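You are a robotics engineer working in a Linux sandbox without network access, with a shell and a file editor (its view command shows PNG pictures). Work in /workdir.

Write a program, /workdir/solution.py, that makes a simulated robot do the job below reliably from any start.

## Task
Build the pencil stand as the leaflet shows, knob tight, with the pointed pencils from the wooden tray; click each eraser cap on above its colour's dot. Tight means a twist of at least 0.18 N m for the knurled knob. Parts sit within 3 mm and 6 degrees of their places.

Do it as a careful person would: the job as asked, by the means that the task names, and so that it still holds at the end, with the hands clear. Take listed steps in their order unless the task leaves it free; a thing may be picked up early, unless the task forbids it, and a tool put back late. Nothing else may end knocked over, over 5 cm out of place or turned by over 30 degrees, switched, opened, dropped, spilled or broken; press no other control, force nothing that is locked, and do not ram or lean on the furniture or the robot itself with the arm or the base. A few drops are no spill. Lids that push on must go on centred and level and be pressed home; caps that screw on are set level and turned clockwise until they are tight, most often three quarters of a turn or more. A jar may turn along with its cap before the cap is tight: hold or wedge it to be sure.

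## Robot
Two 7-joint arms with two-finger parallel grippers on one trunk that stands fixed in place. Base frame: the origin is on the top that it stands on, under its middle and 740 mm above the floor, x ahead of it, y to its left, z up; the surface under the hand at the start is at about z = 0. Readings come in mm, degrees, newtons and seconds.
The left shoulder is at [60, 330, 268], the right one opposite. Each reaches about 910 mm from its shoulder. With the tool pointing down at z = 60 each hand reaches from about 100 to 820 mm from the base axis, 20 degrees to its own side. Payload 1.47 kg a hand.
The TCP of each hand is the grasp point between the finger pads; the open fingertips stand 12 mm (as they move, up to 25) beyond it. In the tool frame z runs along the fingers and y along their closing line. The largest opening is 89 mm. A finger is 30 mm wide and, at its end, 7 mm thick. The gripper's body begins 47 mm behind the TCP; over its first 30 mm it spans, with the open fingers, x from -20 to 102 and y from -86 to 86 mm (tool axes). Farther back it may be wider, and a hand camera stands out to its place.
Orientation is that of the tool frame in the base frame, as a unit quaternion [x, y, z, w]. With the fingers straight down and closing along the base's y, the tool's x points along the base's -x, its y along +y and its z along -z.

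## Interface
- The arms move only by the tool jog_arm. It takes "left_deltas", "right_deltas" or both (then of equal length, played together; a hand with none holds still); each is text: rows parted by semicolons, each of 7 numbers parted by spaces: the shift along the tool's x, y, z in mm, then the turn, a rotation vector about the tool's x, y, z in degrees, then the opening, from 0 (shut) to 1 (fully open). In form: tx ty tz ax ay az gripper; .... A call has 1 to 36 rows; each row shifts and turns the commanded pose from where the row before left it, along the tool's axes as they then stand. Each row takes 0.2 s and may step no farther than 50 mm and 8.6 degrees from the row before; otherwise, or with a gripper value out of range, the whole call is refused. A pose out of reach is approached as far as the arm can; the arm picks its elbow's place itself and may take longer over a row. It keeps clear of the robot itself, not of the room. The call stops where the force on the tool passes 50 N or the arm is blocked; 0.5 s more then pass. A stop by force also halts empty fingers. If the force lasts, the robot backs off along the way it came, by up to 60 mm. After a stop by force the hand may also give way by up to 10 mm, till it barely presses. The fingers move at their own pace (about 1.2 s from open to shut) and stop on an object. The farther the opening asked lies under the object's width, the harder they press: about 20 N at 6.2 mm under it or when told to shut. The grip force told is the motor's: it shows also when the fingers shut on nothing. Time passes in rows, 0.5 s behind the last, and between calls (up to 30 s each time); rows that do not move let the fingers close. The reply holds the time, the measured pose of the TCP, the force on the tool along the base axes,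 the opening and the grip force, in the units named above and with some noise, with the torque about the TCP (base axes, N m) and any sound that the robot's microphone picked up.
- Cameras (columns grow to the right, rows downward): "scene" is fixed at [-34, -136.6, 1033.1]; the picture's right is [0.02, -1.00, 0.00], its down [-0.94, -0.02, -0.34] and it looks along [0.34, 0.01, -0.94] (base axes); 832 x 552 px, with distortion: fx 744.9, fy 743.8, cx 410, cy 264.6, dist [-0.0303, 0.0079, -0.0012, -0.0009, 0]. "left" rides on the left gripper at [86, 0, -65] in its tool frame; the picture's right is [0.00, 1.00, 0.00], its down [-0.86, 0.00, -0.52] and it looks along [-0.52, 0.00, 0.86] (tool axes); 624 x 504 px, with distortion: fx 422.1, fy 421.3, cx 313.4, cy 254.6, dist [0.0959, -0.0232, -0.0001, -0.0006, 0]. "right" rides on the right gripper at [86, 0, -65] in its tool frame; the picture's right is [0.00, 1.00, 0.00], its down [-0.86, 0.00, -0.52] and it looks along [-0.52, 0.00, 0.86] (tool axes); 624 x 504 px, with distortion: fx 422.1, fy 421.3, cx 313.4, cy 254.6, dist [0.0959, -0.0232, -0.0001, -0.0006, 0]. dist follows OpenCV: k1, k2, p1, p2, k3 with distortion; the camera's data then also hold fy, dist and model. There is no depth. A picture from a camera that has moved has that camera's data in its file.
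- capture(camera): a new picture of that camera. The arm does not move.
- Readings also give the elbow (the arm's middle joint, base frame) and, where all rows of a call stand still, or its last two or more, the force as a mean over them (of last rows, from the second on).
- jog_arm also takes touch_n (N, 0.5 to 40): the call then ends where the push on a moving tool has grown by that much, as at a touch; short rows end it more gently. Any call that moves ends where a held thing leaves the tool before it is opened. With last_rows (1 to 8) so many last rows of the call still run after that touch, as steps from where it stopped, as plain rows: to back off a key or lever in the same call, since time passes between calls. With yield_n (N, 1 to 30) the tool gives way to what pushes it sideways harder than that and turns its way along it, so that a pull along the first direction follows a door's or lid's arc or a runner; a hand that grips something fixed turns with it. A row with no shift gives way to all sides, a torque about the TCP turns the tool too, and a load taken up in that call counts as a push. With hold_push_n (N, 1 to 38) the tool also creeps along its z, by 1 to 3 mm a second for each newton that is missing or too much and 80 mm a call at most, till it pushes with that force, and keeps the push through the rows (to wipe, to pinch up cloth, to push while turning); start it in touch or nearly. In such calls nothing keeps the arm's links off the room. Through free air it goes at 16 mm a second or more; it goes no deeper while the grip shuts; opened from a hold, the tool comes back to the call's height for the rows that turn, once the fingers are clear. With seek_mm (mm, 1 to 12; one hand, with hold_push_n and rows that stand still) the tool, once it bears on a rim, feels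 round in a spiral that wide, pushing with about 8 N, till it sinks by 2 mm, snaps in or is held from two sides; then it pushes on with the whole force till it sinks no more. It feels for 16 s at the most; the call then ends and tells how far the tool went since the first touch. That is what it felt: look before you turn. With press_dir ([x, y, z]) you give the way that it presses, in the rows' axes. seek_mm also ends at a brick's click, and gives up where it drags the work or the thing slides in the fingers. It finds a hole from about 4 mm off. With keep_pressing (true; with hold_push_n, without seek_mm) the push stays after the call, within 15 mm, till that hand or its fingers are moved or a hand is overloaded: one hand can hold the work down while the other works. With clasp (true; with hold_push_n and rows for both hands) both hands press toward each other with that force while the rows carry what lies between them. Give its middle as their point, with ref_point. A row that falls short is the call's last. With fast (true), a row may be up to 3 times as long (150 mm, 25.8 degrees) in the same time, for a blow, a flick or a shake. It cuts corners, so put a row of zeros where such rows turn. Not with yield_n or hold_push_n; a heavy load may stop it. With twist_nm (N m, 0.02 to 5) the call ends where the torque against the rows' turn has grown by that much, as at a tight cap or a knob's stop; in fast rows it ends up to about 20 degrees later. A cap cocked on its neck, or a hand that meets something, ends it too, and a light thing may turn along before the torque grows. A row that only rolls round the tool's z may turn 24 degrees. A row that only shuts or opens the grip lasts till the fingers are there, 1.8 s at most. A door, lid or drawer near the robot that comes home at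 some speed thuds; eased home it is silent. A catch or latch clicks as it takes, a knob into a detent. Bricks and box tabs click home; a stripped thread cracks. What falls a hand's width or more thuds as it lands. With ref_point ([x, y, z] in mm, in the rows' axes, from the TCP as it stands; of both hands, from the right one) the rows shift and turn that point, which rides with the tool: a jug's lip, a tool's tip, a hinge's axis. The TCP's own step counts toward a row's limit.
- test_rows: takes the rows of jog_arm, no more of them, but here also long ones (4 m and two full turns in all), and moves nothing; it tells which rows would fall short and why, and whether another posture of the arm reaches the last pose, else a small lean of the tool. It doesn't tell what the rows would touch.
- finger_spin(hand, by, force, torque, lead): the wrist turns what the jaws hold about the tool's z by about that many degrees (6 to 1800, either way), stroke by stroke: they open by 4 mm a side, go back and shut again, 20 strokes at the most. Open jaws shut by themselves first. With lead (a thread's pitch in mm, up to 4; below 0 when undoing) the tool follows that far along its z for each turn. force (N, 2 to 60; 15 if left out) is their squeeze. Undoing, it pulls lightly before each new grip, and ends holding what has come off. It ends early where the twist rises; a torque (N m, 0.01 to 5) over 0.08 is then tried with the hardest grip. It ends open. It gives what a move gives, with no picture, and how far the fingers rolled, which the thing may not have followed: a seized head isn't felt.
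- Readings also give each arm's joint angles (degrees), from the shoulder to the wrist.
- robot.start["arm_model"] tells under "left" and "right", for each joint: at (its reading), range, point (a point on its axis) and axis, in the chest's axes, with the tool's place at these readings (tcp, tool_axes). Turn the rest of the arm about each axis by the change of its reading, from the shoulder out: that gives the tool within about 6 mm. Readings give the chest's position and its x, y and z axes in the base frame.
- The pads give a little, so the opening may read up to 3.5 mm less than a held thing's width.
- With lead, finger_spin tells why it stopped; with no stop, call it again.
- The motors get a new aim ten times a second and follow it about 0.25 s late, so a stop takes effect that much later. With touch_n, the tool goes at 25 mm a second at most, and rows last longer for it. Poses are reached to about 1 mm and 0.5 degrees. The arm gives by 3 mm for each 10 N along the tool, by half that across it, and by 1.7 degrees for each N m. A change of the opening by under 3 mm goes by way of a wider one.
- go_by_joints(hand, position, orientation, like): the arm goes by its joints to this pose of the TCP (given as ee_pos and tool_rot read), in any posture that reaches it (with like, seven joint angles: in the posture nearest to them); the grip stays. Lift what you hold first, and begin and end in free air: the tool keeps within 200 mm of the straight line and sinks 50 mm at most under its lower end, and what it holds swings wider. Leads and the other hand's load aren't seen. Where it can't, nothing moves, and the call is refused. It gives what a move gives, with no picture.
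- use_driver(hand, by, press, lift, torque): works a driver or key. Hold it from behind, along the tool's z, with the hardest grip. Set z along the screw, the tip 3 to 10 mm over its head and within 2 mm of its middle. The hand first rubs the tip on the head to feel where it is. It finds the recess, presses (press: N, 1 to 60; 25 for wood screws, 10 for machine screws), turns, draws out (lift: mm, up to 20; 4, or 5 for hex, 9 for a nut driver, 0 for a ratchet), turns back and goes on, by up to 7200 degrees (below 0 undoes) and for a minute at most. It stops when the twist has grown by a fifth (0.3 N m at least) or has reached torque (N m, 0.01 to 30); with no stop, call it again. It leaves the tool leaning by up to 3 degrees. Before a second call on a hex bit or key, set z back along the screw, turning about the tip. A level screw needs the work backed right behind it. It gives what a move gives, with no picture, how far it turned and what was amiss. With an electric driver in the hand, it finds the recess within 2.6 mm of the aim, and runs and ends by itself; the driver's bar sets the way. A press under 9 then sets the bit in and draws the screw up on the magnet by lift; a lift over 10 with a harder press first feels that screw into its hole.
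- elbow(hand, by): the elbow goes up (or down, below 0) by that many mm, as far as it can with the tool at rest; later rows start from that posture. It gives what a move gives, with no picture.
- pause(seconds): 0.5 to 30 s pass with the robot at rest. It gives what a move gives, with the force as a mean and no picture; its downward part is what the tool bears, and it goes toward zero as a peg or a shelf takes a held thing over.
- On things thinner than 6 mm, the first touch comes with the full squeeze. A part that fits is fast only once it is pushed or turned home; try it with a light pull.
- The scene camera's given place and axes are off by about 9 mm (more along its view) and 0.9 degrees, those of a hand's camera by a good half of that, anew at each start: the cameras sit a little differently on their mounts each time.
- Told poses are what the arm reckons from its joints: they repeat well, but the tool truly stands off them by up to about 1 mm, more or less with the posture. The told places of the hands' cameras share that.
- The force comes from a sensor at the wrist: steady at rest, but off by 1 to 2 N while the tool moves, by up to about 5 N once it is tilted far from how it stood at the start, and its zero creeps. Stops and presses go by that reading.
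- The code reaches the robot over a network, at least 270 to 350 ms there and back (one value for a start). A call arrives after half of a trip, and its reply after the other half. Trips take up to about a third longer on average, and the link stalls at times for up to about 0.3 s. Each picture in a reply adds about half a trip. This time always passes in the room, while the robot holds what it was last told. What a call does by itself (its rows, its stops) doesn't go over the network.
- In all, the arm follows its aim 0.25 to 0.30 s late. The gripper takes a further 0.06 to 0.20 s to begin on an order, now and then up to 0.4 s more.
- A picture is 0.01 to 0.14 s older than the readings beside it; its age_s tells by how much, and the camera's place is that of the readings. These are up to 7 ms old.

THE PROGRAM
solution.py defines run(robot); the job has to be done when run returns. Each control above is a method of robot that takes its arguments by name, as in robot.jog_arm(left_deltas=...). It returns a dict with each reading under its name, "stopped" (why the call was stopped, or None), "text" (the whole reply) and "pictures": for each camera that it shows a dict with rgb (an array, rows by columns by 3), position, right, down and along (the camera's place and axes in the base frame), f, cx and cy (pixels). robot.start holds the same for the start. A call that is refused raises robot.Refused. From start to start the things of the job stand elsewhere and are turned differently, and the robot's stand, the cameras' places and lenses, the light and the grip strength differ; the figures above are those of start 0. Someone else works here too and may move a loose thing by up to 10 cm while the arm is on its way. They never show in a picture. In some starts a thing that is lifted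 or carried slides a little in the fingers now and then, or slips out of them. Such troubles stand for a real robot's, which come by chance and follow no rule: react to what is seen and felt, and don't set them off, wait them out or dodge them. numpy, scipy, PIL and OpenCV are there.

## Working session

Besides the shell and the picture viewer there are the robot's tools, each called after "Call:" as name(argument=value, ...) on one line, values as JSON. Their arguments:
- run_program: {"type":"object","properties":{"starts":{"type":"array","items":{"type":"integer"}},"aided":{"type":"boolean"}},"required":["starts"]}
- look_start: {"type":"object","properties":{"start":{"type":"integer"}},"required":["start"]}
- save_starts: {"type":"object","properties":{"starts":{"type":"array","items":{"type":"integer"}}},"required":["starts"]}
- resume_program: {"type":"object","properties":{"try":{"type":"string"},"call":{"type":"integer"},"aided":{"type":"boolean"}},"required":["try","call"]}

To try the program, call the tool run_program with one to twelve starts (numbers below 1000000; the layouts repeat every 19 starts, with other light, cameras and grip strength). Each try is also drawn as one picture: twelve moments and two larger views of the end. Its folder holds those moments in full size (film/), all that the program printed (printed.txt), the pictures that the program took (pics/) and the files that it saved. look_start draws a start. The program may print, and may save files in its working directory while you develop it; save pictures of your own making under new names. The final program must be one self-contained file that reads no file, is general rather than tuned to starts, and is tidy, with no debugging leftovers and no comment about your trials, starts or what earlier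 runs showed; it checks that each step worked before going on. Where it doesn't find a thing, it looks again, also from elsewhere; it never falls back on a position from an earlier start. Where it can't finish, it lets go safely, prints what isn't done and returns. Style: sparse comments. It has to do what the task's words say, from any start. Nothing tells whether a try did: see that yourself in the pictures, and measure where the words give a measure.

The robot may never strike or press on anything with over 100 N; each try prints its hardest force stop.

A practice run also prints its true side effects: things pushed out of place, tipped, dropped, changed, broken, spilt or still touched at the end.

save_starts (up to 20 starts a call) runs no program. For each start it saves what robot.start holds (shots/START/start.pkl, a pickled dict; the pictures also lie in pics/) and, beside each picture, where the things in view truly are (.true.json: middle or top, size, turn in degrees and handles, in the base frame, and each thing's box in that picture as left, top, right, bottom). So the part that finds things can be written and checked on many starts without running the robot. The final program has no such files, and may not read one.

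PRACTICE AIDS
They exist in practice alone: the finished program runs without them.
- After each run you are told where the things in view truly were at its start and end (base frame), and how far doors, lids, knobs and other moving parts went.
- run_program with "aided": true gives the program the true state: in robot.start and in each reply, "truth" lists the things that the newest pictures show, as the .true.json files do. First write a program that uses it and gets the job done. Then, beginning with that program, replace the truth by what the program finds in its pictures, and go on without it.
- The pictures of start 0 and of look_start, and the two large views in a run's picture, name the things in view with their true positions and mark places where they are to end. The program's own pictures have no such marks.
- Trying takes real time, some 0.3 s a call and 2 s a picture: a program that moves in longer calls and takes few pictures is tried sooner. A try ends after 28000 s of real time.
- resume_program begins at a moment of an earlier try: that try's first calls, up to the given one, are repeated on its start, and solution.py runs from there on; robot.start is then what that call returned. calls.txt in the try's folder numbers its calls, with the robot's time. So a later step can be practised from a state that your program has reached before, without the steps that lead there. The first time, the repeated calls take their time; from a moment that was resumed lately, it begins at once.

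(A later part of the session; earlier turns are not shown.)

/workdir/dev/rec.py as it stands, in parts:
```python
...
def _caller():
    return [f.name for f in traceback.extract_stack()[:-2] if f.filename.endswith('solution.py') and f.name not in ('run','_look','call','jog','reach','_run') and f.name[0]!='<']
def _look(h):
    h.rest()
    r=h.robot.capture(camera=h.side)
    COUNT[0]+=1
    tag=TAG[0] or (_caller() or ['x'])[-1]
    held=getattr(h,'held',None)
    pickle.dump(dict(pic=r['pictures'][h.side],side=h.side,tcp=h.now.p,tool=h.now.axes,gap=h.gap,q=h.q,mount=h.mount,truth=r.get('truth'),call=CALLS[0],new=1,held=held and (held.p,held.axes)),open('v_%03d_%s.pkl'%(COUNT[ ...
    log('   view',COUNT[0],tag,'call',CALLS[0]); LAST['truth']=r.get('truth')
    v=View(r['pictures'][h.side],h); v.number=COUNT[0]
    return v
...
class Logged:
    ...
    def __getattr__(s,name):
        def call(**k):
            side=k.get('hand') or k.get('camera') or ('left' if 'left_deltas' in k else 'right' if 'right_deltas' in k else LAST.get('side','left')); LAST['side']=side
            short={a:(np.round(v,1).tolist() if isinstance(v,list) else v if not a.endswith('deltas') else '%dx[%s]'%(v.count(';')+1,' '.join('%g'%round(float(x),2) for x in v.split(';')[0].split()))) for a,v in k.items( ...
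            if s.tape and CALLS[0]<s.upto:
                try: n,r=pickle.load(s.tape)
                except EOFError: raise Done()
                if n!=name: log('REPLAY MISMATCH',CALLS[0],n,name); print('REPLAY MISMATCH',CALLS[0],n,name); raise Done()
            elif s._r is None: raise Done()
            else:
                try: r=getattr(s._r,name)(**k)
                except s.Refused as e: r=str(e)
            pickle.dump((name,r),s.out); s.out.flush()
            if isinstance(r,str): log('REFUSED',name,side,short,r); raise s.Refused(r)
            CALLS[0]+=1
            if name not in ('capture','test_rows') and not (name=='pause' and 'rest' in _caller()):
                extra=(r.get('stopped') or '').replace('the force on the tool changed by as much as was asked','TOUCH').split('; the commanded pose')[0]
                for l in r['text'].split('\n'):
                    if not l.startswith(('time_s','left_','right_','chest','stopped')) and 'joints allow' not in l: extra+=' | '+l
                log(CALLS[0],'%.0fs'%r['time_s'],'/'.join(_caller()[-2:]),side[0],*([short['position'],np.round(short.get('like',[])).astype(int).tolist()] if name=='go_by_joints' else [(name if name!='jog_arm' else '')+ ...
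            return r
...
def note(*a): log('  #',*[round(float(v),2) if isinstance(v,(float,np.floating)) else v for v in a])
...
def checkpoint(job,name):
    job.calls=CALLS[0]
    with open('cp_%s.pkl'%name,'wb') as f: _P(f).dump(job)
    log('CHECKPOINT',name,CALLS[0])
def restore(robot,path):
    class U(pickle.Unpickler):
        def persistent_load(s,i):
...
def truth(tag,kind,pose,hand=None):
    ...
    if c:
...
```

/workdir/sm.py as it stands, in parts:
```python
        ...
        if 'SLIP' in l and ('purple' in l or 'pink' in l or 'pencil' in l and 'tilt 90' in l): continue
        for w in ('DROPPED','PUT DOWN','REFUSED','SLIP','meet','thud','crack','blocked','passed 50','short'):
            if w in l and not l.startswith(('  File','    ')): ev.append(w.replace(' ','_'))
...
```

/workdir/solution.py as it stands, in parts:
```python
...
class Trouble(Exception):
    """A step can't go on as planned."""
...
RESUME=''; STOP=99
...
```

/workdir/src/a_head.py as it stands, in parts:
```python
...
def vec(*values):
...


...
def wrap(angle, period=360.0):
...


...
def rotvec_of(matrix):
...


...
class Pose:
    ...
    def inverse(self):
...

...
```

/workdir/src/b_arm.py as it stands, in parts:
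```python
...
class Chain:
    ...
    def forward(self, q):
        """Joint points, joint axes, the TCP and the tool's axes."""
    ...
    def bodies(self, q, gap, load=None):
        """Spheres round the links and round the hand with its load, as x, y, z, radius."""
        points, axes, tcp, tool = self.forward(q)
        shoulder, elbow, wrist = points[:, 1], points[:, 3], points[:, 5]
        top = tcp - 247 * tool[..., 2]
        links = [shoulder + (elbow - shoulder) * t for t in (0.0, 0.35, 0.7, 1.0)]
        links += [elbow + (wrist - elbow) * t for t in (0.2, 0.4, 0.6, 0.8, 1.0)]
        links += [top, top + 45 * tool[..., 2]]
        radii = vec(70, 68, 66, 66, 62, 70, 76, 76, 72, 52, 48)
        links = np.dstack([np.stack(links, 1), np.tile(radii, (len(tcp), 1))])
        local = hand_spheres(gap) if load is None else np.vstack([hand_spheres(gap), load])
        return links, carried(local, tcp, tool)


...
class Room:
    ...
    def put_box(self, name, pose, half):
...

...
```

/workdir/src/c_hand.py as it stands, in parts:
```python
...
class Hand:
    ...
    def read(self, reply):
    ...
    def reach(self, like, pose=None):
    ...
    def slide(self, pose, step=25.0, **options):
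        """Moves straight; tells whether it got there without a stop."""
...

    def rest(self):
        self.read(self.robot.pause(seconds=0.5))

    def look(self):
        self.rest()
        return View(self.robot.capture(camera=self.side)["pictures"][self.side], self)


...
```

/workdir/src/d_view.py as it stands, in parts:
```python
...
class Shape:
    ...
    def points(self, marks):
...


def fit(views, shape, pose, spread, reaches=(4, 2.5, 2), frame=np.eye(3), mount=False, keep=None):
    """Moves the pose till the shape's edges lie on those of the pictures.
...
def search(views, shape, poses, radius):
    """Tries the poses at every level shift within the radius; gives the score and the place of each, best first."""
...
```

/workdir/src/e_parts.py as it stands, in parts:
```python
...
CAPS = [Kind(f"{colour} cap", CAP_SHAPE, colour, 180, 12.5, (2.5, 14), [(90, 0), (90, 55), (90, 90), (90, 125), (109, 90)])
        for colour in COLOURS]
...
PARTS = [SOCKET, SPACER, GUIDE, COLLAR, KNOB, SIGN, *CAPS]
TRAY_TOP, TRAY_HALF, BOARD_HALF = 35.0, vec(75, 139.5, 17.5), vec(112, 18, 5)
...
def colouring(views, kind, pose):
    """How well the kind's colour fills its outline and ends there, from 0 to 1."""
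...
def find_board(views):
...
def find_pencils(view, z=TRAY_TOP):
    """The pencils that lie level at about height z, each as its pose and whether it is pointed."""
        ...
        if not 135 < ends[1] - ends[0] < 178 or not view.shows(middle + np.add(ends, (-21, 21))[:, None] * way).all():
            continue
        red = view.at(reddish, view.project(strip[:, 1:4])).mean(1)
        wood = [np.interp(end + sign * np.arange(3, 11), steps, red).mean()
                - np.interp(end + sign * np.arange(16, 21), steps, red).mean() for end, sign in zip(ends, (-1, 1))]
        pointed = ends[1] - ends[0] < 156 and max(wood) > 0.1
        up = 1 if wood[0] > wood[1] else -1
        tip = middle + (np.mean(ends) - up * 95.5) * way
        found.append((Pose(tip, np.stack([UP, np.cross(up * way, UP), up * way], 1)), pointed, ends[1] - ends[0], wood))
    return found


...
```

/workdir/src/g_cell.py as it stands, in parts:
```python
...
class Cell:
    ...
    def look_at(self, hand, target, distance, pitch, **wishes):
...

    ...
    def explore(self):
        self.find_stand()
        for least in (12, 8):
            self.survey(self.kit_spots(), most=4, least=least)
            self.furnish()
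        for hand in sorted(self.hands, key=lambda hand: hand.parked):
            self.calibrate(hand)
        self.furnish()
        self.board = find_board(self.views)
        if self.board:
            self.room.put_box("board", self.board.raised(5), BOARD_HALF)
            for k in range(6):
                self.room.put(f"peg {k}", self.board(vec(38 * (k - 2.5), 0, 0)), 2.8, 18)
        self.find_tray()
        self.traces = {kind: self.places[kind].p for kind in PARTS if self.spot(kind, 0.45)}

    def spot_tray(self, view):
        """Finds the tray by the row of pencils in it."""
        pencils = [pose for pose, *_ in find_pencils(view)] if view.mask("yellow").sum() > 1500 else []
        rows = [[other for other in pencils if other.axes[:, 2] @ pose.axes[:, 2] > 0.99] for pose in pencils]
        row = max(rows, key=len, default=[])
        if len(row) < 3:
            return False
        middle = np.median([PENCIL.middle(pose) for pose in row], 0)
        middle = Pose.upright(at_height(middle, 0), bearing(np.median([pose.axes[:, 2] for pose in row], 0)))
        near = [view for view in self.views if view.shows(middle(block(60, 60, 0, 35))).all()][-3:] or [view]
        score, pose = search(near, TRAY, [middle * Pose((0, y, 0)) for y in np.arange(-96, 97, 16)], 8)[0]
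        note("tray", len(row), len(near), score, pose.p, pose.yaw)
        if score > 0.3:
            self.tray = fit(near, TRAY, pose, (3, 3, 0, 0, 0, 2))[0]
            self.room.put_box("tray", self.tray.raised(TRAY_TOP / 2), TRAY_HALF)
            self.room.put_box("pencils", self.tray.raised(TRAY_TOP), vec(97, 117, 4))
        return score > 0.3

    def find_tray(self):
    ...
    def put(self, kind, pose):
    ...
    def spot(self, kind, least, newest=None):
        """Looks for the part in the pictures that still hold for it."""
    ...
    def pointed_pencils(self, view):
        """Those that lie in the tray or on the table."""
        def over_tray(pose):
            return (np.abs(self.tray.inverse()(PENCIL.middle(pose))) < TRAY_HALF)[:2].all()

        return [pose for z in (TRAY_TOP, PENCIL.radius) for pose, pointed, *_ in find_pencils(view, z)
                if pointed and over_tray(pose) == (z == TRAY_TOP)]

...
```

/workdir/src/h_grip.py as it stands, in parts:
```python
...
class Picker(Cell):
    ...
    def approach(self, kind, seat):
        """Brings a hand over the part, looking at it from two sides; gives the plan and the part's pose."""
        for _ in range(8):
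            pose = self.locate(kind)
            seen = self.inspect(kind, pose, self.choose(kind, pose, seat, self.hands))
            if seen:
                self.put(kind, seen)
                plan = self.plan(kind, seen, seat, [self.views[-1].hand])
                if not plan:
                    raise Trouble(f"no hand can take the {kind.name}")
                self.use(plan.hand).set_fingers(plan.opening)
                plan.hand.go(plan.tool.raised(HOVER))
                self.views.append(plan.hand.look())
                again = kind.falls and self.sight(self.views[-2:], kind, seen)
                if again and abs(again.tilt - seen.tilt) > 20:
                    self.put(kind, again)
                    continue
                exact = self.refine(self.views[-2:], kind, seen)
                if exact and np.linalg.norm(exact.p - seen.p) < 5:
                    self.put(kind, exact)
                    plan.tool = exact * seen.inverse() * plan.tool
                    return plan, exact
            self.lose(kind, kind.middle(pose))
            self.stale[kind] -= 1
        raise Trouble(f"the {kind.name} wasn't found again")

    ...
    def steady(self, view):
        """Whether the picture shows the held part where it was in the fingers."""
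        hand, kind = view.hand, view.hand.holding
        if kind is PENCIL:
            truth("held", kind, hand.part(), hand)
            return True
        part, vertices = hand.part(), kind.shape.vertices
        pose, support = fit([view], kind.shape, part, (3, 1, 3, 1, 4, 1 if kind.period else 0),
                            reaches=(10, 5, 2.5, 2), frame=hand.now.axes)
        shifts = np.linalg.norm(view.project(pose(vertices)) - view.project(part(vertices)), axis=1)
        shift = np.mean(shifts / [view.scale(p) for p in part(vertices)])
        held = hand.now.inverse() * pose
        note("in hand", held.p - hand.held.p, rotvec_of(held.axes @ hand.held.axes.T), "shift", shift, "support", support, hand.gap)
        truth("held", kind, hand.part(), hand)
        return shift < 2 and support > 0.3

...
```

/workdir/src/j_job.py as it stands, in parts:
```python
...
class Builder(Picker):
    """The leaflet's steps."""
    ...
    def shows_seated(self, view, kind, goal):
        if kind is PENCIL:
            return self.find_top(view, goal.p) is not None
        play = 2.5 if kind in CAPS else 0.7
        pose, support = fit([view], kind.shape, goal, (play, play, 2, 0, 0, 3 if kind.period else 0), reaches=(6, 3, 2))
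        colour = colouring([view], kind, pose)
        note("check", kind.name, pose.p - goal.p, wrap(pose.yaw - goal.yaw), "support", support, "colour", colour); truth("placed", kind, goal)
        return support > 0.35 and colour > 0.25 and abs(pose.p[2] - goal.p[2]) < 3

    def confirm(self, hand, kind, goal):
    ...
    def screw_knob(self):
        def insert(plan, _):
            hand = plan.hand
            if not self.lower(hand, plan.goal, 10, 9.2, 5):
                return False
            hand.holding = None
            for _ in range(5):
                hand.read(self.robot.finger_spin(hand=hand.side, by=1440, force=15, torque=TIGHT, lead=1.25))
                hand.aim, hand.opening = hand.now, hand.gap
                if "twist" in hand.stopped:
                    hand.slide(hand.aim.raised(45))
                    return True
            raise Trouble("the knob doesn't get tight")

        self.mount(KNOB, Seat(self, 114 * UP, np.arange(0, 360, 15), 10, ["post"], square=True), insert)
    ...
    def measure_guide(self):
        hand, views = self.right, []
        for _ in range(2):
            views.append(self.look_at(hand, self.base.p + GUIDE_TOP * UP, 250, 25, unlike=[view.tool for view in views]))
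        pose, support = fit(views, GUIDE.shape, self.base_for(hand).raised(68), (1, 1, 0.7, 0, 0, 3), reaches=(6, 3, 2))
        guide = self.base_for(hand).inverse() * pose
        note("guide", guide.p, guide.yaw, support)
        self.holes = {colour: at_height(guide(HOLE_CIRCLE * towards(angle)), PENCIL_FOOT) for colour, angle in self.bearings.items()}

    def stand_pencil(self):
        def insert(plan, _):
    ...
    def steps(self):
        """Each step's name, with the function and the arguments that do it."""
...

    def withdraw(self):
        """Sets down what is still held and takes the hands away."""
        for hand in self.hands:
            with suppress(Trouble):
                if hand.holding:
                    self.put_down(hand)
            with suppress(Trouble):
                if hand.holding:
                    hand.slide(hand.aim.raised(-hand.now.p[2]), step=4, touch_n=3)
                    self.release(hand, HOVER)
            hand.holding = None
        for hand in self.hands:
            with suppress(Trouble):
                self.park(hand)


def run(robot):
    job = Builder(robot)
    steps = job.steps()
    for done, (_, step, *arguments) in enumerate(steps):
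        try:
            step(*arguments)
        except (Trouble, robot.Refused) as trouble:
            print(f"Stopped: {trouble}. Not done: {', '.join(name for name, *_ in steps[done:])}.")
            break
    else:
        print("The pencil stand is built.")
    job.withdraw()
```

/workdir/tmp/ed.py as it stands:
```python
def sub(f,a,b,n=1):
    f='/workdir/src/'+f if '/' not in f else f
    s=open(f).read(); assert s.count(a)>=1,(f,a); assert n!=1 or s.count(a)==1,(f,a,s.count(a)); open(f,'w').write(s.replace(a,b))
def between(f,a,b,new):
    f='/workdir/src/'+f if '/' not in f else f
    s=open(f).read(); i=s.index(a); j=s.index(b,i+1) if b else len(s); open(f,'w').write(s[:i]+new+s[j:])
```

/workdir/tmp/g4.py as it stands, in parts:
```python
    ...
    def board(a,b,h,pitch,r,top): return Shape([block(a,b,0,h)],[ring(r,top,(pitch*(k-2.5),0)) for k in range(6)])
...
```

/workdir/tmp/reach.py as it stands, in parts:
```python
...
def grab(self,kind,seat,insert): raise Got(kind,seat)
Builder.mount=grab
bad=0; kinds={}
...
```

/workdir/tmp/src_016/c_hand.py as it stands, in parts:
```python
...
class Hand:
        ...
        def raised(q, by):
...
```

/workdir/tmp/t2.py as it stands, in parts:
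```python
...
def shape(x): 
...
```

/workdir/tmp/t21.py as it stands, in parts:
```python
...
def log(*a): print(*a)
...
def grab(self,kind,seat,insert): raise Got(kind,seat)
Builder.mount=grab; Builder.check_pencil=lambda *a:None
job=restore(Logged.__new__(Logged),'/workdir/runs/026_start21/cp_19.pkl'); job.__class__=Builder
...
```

View /workdir/tmp/a.png

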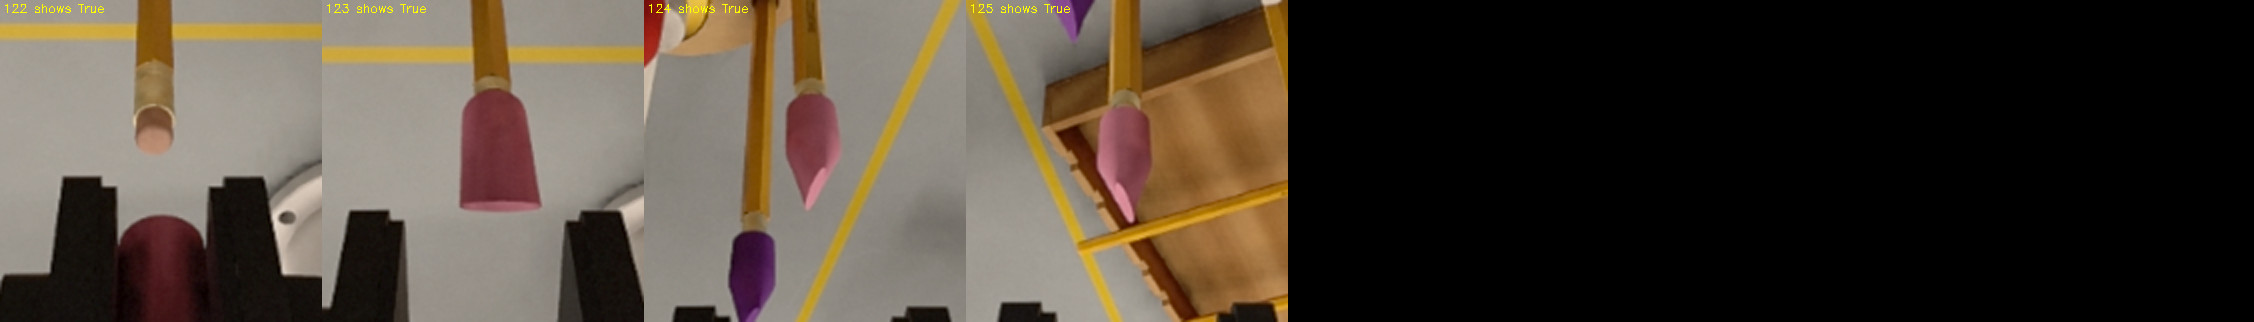

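```bash
cd /workdir && python3 - <<'E'
exec(open('tmp/ed.py').read())
sub('j_job.py','''        play = 2.5 if kind in CAPS else 0.7
        pose, support = fit([view], kind.shape, goal, (play, play, 2, 0, 0, 3 if kind.period else 0), reaches=(6, 3, 2))
        colour = colouring([view], kind, pose)
        note("check", kind.name, pose.p - goal.p, wrap(pose.yaw - goal.yaw), "support", support, "colour", colour); truth("placed", kind, goal)
        return support > 0.35 and colour > 0.25 and abs(pose.p[2] - goal.p[2]) < 3
''','''        play, sway = (2.5, 5) if kind in CAPS else (0.7, 0)
        for _, near in search([view], kind.shape, [goal], sway):
            pose, support = fit([view], kind.shape, near, (play, play, 2, 0, 0, 3 if kind.period else 0), reaches=(6, 3, 2))
            colour = colouring([view], kind, pose)
            note("check", kind.name, pose.p - goal.p, wrap(pose.yaw - goal.yaw), "support", support, "colour", colour); truth("placed", kind, goal)
            return support > 0.35 and colour > 0.25 and abs(pose.p[2] - goal.p[2]) < 3
        return False
''')
between('j_job.py','def run(robot):',None,'''def run(robot):
    job = Builder(robot)
    undone = job.build()
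    job.withdraw()
    print(f"Not done: {', '.join(undone)}." if undone else "The pencil stand is built.")
''')
sub('j_job.py','''    def withdraw(self):''','''    def attempt(self, step, *arguments):
        try:
            step(*arguments)
        except (Trouble, self.robot.Refused) as trouble:
            print(f"Trouble: {trouble}.")
            self.withdraw()
            return False
        return True

    def build(self):
        """Gives the names of the steps that fail twice or can't follow; the caps don't depend on each other."""
        undone, stuck = [], False
        for name, step, *arguments in self.steps():
            if stuck or not any(self.attempt(step, *arguments) for _ in range(2)):
                undone.append(name)
                stuck = stuck or step != self.click_cap
        return undone

    def withdraw(self):''')
sub('h_grip.py','''        held = hand.now.inverse() * pose
        note("in hand", held.p - hand.held.p, rotvec_of(held.axes @ hand.held.axes.T), "shift", shift, "support", support, hand.gap)
''','''        note("in hand", (hand.now.inverse() * pose).p - hand.held.p, "shift", shift, "support", support, hand.gap)
''')
sub('e_parts.py',', pointed, ends[1] - ends[0], wood))',', pointed))')
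sub('g_cell.py','for pose, *_ in find_pencils(view)','for pose, _ in find_pencils(view)')
sub('g_cell.py','for pose, pointed, *_ in find_pencils(view, z)','for pose, pointed in find_pencils(view, z)')
E
grep -n "keep\|\.force\|diff_step\|\.rest()\|\.lay\b\|\.trail\|\.snapped\|\.stale" src/*.py | cut -c1-150; python3 -m pyflakes --version; python3 -m vulture --version; python3 -m pycodestyle --version
```

```text
src/a_head.py:34:    return v / (np.linalg.norm(v, axis=-1, keepdims=True) + 1e-12)
src/b_arm.py:58:            q[:, free] += step / np.maximum(1, np.abs(step).max(1, keepdims=True) / 20)
src/b_arm.py:108:    """What the arms keep clear of: the table, upright cylinders and boxes."""
src/c_hand.py:12:        self.holding = self.held = self.grip_gap = self.lay = None
src/c_hand.py:13:        self.parked = self.snapped = False
src/c_hand.py:15:        self.mount, self.setbacks, self.trail, self.random = np.zeros(7), [], [], np.random.default_rng(0)
src/c_hand.py:23:        self.force = np.array(reply[self.side + "_wrist_force"], float)
src/c_hand.py:25:        self.snapped |= "snap" in reply.get("text", "")
src/c_hand.py:72:        known = np.vstack([above[reached], self.parking, *self.trail[-16:]])
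src/c_hand.py:80:        """Postures to pass on a way to the goal that keeps that far from things, except near its ends."""
src/c_hand.py:147:        self.trail.append(self.q)
src/c_hand.py:192:        self.rest()
src/d_view.py:223:def fit(views, shape, pose, spread, reaches=(4, 2.5, 2), frame=np.eye(3), mount=False, keep=None):
src/d_view.py:250:            if keep:
src/d_view.py:251:                marks = marks[keep(view, now(shape.points(marks)))]
src/d_view.py:260:        x = least_squares(residuals, x, diff_step=None, max_nfev=25, xtol=1e-4, ftol=1e-5).x
src/g_cell.py:25:        self.places, self.traces, self.stale, self.refuted, self.taken = {}, {}, {}, [], []
src/g_cell.py:265:        views, spots = self.views[self.stale.get(kind, 0):], []
src/g_cell.py:307:        self.stale[kind] = len(self.views)
src/h_grip.py:213:            self.stale[kind] -= 1
src/h_grip.py:226:                hand.holding, hand.grip_gap, hand.lay = kind, hand.gap, pose.axes
src/h_grip.py:270:        for place in [Notch(self)] * (hand.holding is PENCIL) + [Clearing(self, hand.holding, hand.lay)]:
src/h_grip.py:292:            self.stale[kind] = len(self.views)
src/j_job.py:27:                        view, hand.snapped = hand.look(), False
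src/j_job.py:61:            note("lowered", offset, hand.part().p - goal.p, untouched, hand.snapped)
src/j_job.py:62:            if hand.snapped or height < home + min(0.4 * attempt, 1.2):
src/j_job.py:63:                return hand.snapped or not untouched
src/j_job.py:215:            if not hand.snapped:
python3.13: No module named pyflakes
python3.13: No module named vulture
python3.13: No module named pycodestyle
```

```bash
cd /workdir && python3 - <<'E'
exec(open('tmp/ed.py').read())
sub('d_view.py',', mount=False, keep=None):',', mount=False):')
sub('d_view.py','''            if keep:
                marks = marks[keep(view, now(shape.points(marks)))]
''','')
sub('d_view.py','diff_step=None, ','')
sub('c_hand.py','''        self.force = np.array(reply[self.side + "_wrist_force"], float)
''','')
sub('c_hand.py','''    def rest(self):
        self.read(self.robot.pause(seconds=0.5))

    def look(self):
        self.rest()
''','''    def look(self):
        self.read(self.robot.pause(seconds=0.5))
''')
sub('/workdir/dev/rec.py','    h.rest()\n','    h.read(h.robot.pause(seconds=0.5))\n')
sub('/workdir/dev/rec.py',"if name not in ('capture','test_rows') and not (name=='pause' and 'rest' in _caller()):","if name not in ('capture','test_rows','pause'):")
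sub('j_job.py','''                if "twist" in hand.stopped:
                    hand.slide(hand.aim.raised(45))
                    return True
            raise Trouble("the knob doesn't get tight")
''','''                tight = "twist" in hand.stopped
                if tight:
                    break
            hand.slide(hand.aim.raised(45))
            if not tight:
                raise Trouble("the knob doesn't get tight")
            return True
''')
open('/workdir/dev/full.py','w').write('''
_attempt=Builder.attempt
def attempt(job,step,*a):
    def logged(*a):
        try: step(*a)
        except Exception: traceback.print_exc(file=LOG); raise
    return _attempt(job,logged,*a)
Builder.attempt=attempt
def run(robot):
    robot=Logged(robot); t0=time.time(); undone=[]
    try:
        job=restore(robot,RESUME) if RESUME else Builder(robot)
        for n,(name,step,*args) in enumerate(job.steps()):
            if n<getattr(job,'done',0): continue
            log('STEP',n,name,'real %.0f cpu %.0f'%(time.time()-t0,time.process_time()))
            if not any(job.attempt(step,*args) for _ in range(2)):
                undone.append(name)
                if step!=job.click_cap: break
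            job.done=n+1; checkpoint(job,str(n+1))
            if n+1==STOP: break
        job.withdraw()
        log('FINISHED real %.0f cpu %.0f'%(time.time()-t0,time.process_time()),'UNDONE %s'%undone if undone else ''); print('undone',undone)
    except Exception:
        traceback.print_exc(file=LOG); print("FAILED", traceback.format_exc().splitlines()[-1])
''')
sub('/workdir/sm.py',"'passed 50','short')","'passed 50','short','Trouble:','Blocked:')")
E
cat > final.sh <<'E'
#!/bin/bash
cd /workdir
cat src/[a-z]_*.py | grep -vE '^\s*(note|truth)\(' > solution.py
python3 -m py_compile solution.py && ! grep -nE '\b(note|truth)\b' solution.py; wc -l solution.py; md5sum solution.py
E
chmod +x final.sh; ./final.sh; cat > tmp/unused.py <<'E'
import ast,re,collections
s=open('/workdir/solution.py').read(); t=ast.parse(s)
names=collections.Counter(re.findall(r'[A-Za-z_]\w*',s))
for n in ast.walk(t):
    if isinstance(n,(ast.FunctionDef,ast.ClassDef)) and names[n.name]<2: print('unused def',n.name)
    if isinstance(n,ast.Attribute) and isinstance(n.ctx,ast.Store):
        if not any(isinstance(m,ast.Attribute) and m.attr==n.attr and isinstance(m.ctx,ast.Load) for m in ast.walk(t)): print('unused attr',n.attr)
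    if isinstance(n,ast.FunctionDef):
        st={m.id for m in ast.walk(n) if isinstance(m,ast.Name) and isinstance(m.ctx,ast.Store)}|{a.arg for a in n.args.args}
        ld={m.id for m in ast.walk(n) if isinstance(m,ast.Name) and isinstance(m.ctx,ast.Load)}
        if st-ld-{'_','self'}: print('unused local',n.name,st-ld-{'_','self'})
for n in t.body:
    if isinstance(n,ast.Assign):
        for m in ast.walk(n):
            if isinstance(m,ast.Name) and isinstance(m.ctx,ast.Store) and names[m.id]<2: print('unused global',m.id)
print(max(map(len,s.split('\n'))), sum(len(l)>130 for l in s.split('\n')))
E
python3 tmp/unused.py; ./mk.sh "" 99; python3 tmp/t21.py; (python3 tmp/reach.py 1 fallen 120 > tmp/r1.txt & python3 tmp/reach.py 2 fallen 120 > tmp/r2.txt & python3 tmp/reach.py 3 moved 100 > tmp/r3.txt; wait; cat tmp/r[123].txt)
```

```text
1817 solution.py
15bfab834da0de3ad48940e376d5acf7  solution.py
unused local find_leaflet {'score'}
unused def run
unused def __call__
unused def __mul__
unused def __getitem__
unused local bodies {'axes'}
unused local poses {'hand'}
unused local measure_guide {'support'}
133 5
[441.13 333.45   0.  ] 93.03354111928353 [('peg 0', array([445.94, 242.83,   2.8 ,  18.  ])), ('peg 1', array([444.02, 279.08,   2.8 ,  18.  ])), ('peg 2', array([442.09, 315.33,   2.8 ,  18.  ])), ('peg 3', array([440.17, 351.57,   2.8 ,  18.  ])), ('peg 4', array([438.25, 387.82,   2.8 ,  18.  ])), ('peg 5', array([436.33, 424.07,   2.8 ,  18.  ]))]
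  # plan ('left', 'Seat', 11.7)
[435.83 419.89  37.15] -28.000000000000007 180.0 27.5
74.67000000000002 [ 0.91 -0.25 -0.33]
  # plan None
NoneTraceback (most recent call last):
  File "/workdir/tmp/reach.py", line 18, in <module>
    try: fn(*args)
         ~~^^^^^^^
  File "<string>", line 1782, in click_cap
  File "<string>", line 1754, in check_pencil
  File "<string>", line 1677, in confirm
  File "<string>", line 1843, in _look
  File "<string>", line 1865, in call
TypeError: '<' not supported between instances of 'int' and 'function'
Traceback (most recent call last):
  File "/workdir/tmp/reach.py", line 18, in <module>
    try: fn(*args)
         ~~^^^^^^^
  File "<string>", line 1782, in click_cap
  File "<string>", line 1754, in check_pencil
  File "<string>", line 1677, in confirm
  File "<string>", line 1843, in _look
  File "<string>", line 1865, in call
TypeError: '<' not supported between instances of 'int' and 'function'
Traceback (most recent call last):
  File "/workdir/tmp/reach.py", line 18, in <module>
    try: fn(*args)
         ~~^^^^^^^
  File "<string>", line 1782, in click_cap
  File "<string>", line 1754, in check_pencil
  File "<string>", line 1677, in confirm
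  File "<string>", line 1843, in _look
  File "<string>", line 1865, in call
TypeError: '<' not supported between instances of 'int' and 'function'
```

```bash
cd /workdir && grep -h "# guide" runs/02[016]_start*/log.txt | awk '{print $NF}' | sort -n | tr '\n' ' '; python3 - <<'E'
exec(open('tmp/ed.py').read())
sub('g_cell.py','''        self.board = find_board(self.views)
        if self.board:
            self.room.put_box("board", self.board.raised(5), BOARD_HALF)
            for k in range(6):
                self.room.put(f"peg {k}", self.board(vec(38 * (k - 2.5), 0, 0)), 2.8, 18)
        self.find_tray()
        self.traces = {kind: self.places[kind].p for kind in PARTS if self.spot(kind, 0.45)}
''','''        self.spot_board(self.views)
        self.find_tray()
        self.traces = {kind: self.places[kind].p for kind in PARTS if self.spot(kind, 0.45)}

    def spot_board(self, views):
        self.board = find_board(views) or self.board
        if self.board:
            self.room.put_box("board", self.board.raised(5), BOARD_HALF)
            for k in range(6):
                self.room.put(f"peg {k}", self.board(vec(38 * (k - 2.5), 0, 0)), 2.8, 18)
''')
sub('h_grip.py','''                if not plan:
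                    raise Trouble(f"no hand can take the {kind.name}")
''','''                if not plan:
                    self.spot_board([self.look_at(self.views[-1].hand, seen.p, 380, 14)])
                    raise Trouble(f"no hand can take the {kind.name}")
''')
sub('j_job.py','''        note("guide", guide.p, guide.yaw, support)
''','''        note("guide", guide.p, guide.yaw, support)
        if support < 0.3:
            raise Trouble("the guide disc's holes aren't seen")
''')
sub('b_arm.py','''        points, axes, tcp, tool = self.forward(q)
        shoulder''','''        points, _, tcp, tool = self.forward(q)
        shoulder''')
sub('/workdir/tmp/reach.py','Builder.mount=grab','Builder.mount=grab; Builder.check_pencil=lambda *a:None')
E
./mk.sh "" 99; (python3 tmp/reach.py 1 fallen 120 > tmp/r1.txt & python3 tmp/reach.py 2 fallen 120 > tmp/r2.txt & python3 tmp/reach.py 3 moved 100 > tmp/r3.txt; wait; cat tmp/r[123].txt)
```

```text
0.73 0.73 0.73 0.73 0.73 0.73 0.73 0.74 0.76 0.76 0.76 0.76 0.76 0.76 0.76 0.76 0.76 0.77 0.77 0.77 0.78 0.78 0.79 0.79 0.8 0.8 0.8 /021_start22 brass spacer [250. 248.  15.] tilt 90 way 105 NONE [(18, 'base'), (38, 'discs')] 0.2
/020_start13 red cap [261. 243.   6.] tilt 90 way 15 NONE [(12, 'base'), (32, 'discs')] 0.7
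s/020_start1 green cap [ 281. -259.    6.] tilt 90 way -45 NONE [(10, 'base'), (30, 'discs')] 0.8
fallen {'Clearing': 29, 'Seat': 88, 'NONE': 3}
s/020_start1 green cap [ 291. -262.    6.] tilt 90 way -30 NONE [(8, 'base'), (28, 'discs')] 1.2
/021_start26 orange cap [ 414. -289.    6.] tilt 90 way 45 NONE [(17, 'base'), (37, 'discs')] 0.8
/020_start13 green cap [529. 378.   6.] tilt 90 way 45 NONE [(18, 'leaflet'), (56, 'purple cap')] 0.7
fallen {'Seat': 88, 'Clearing': 29, 'NONE': 3}
moved {'Seat': 99, 'Clearing': 1}
```

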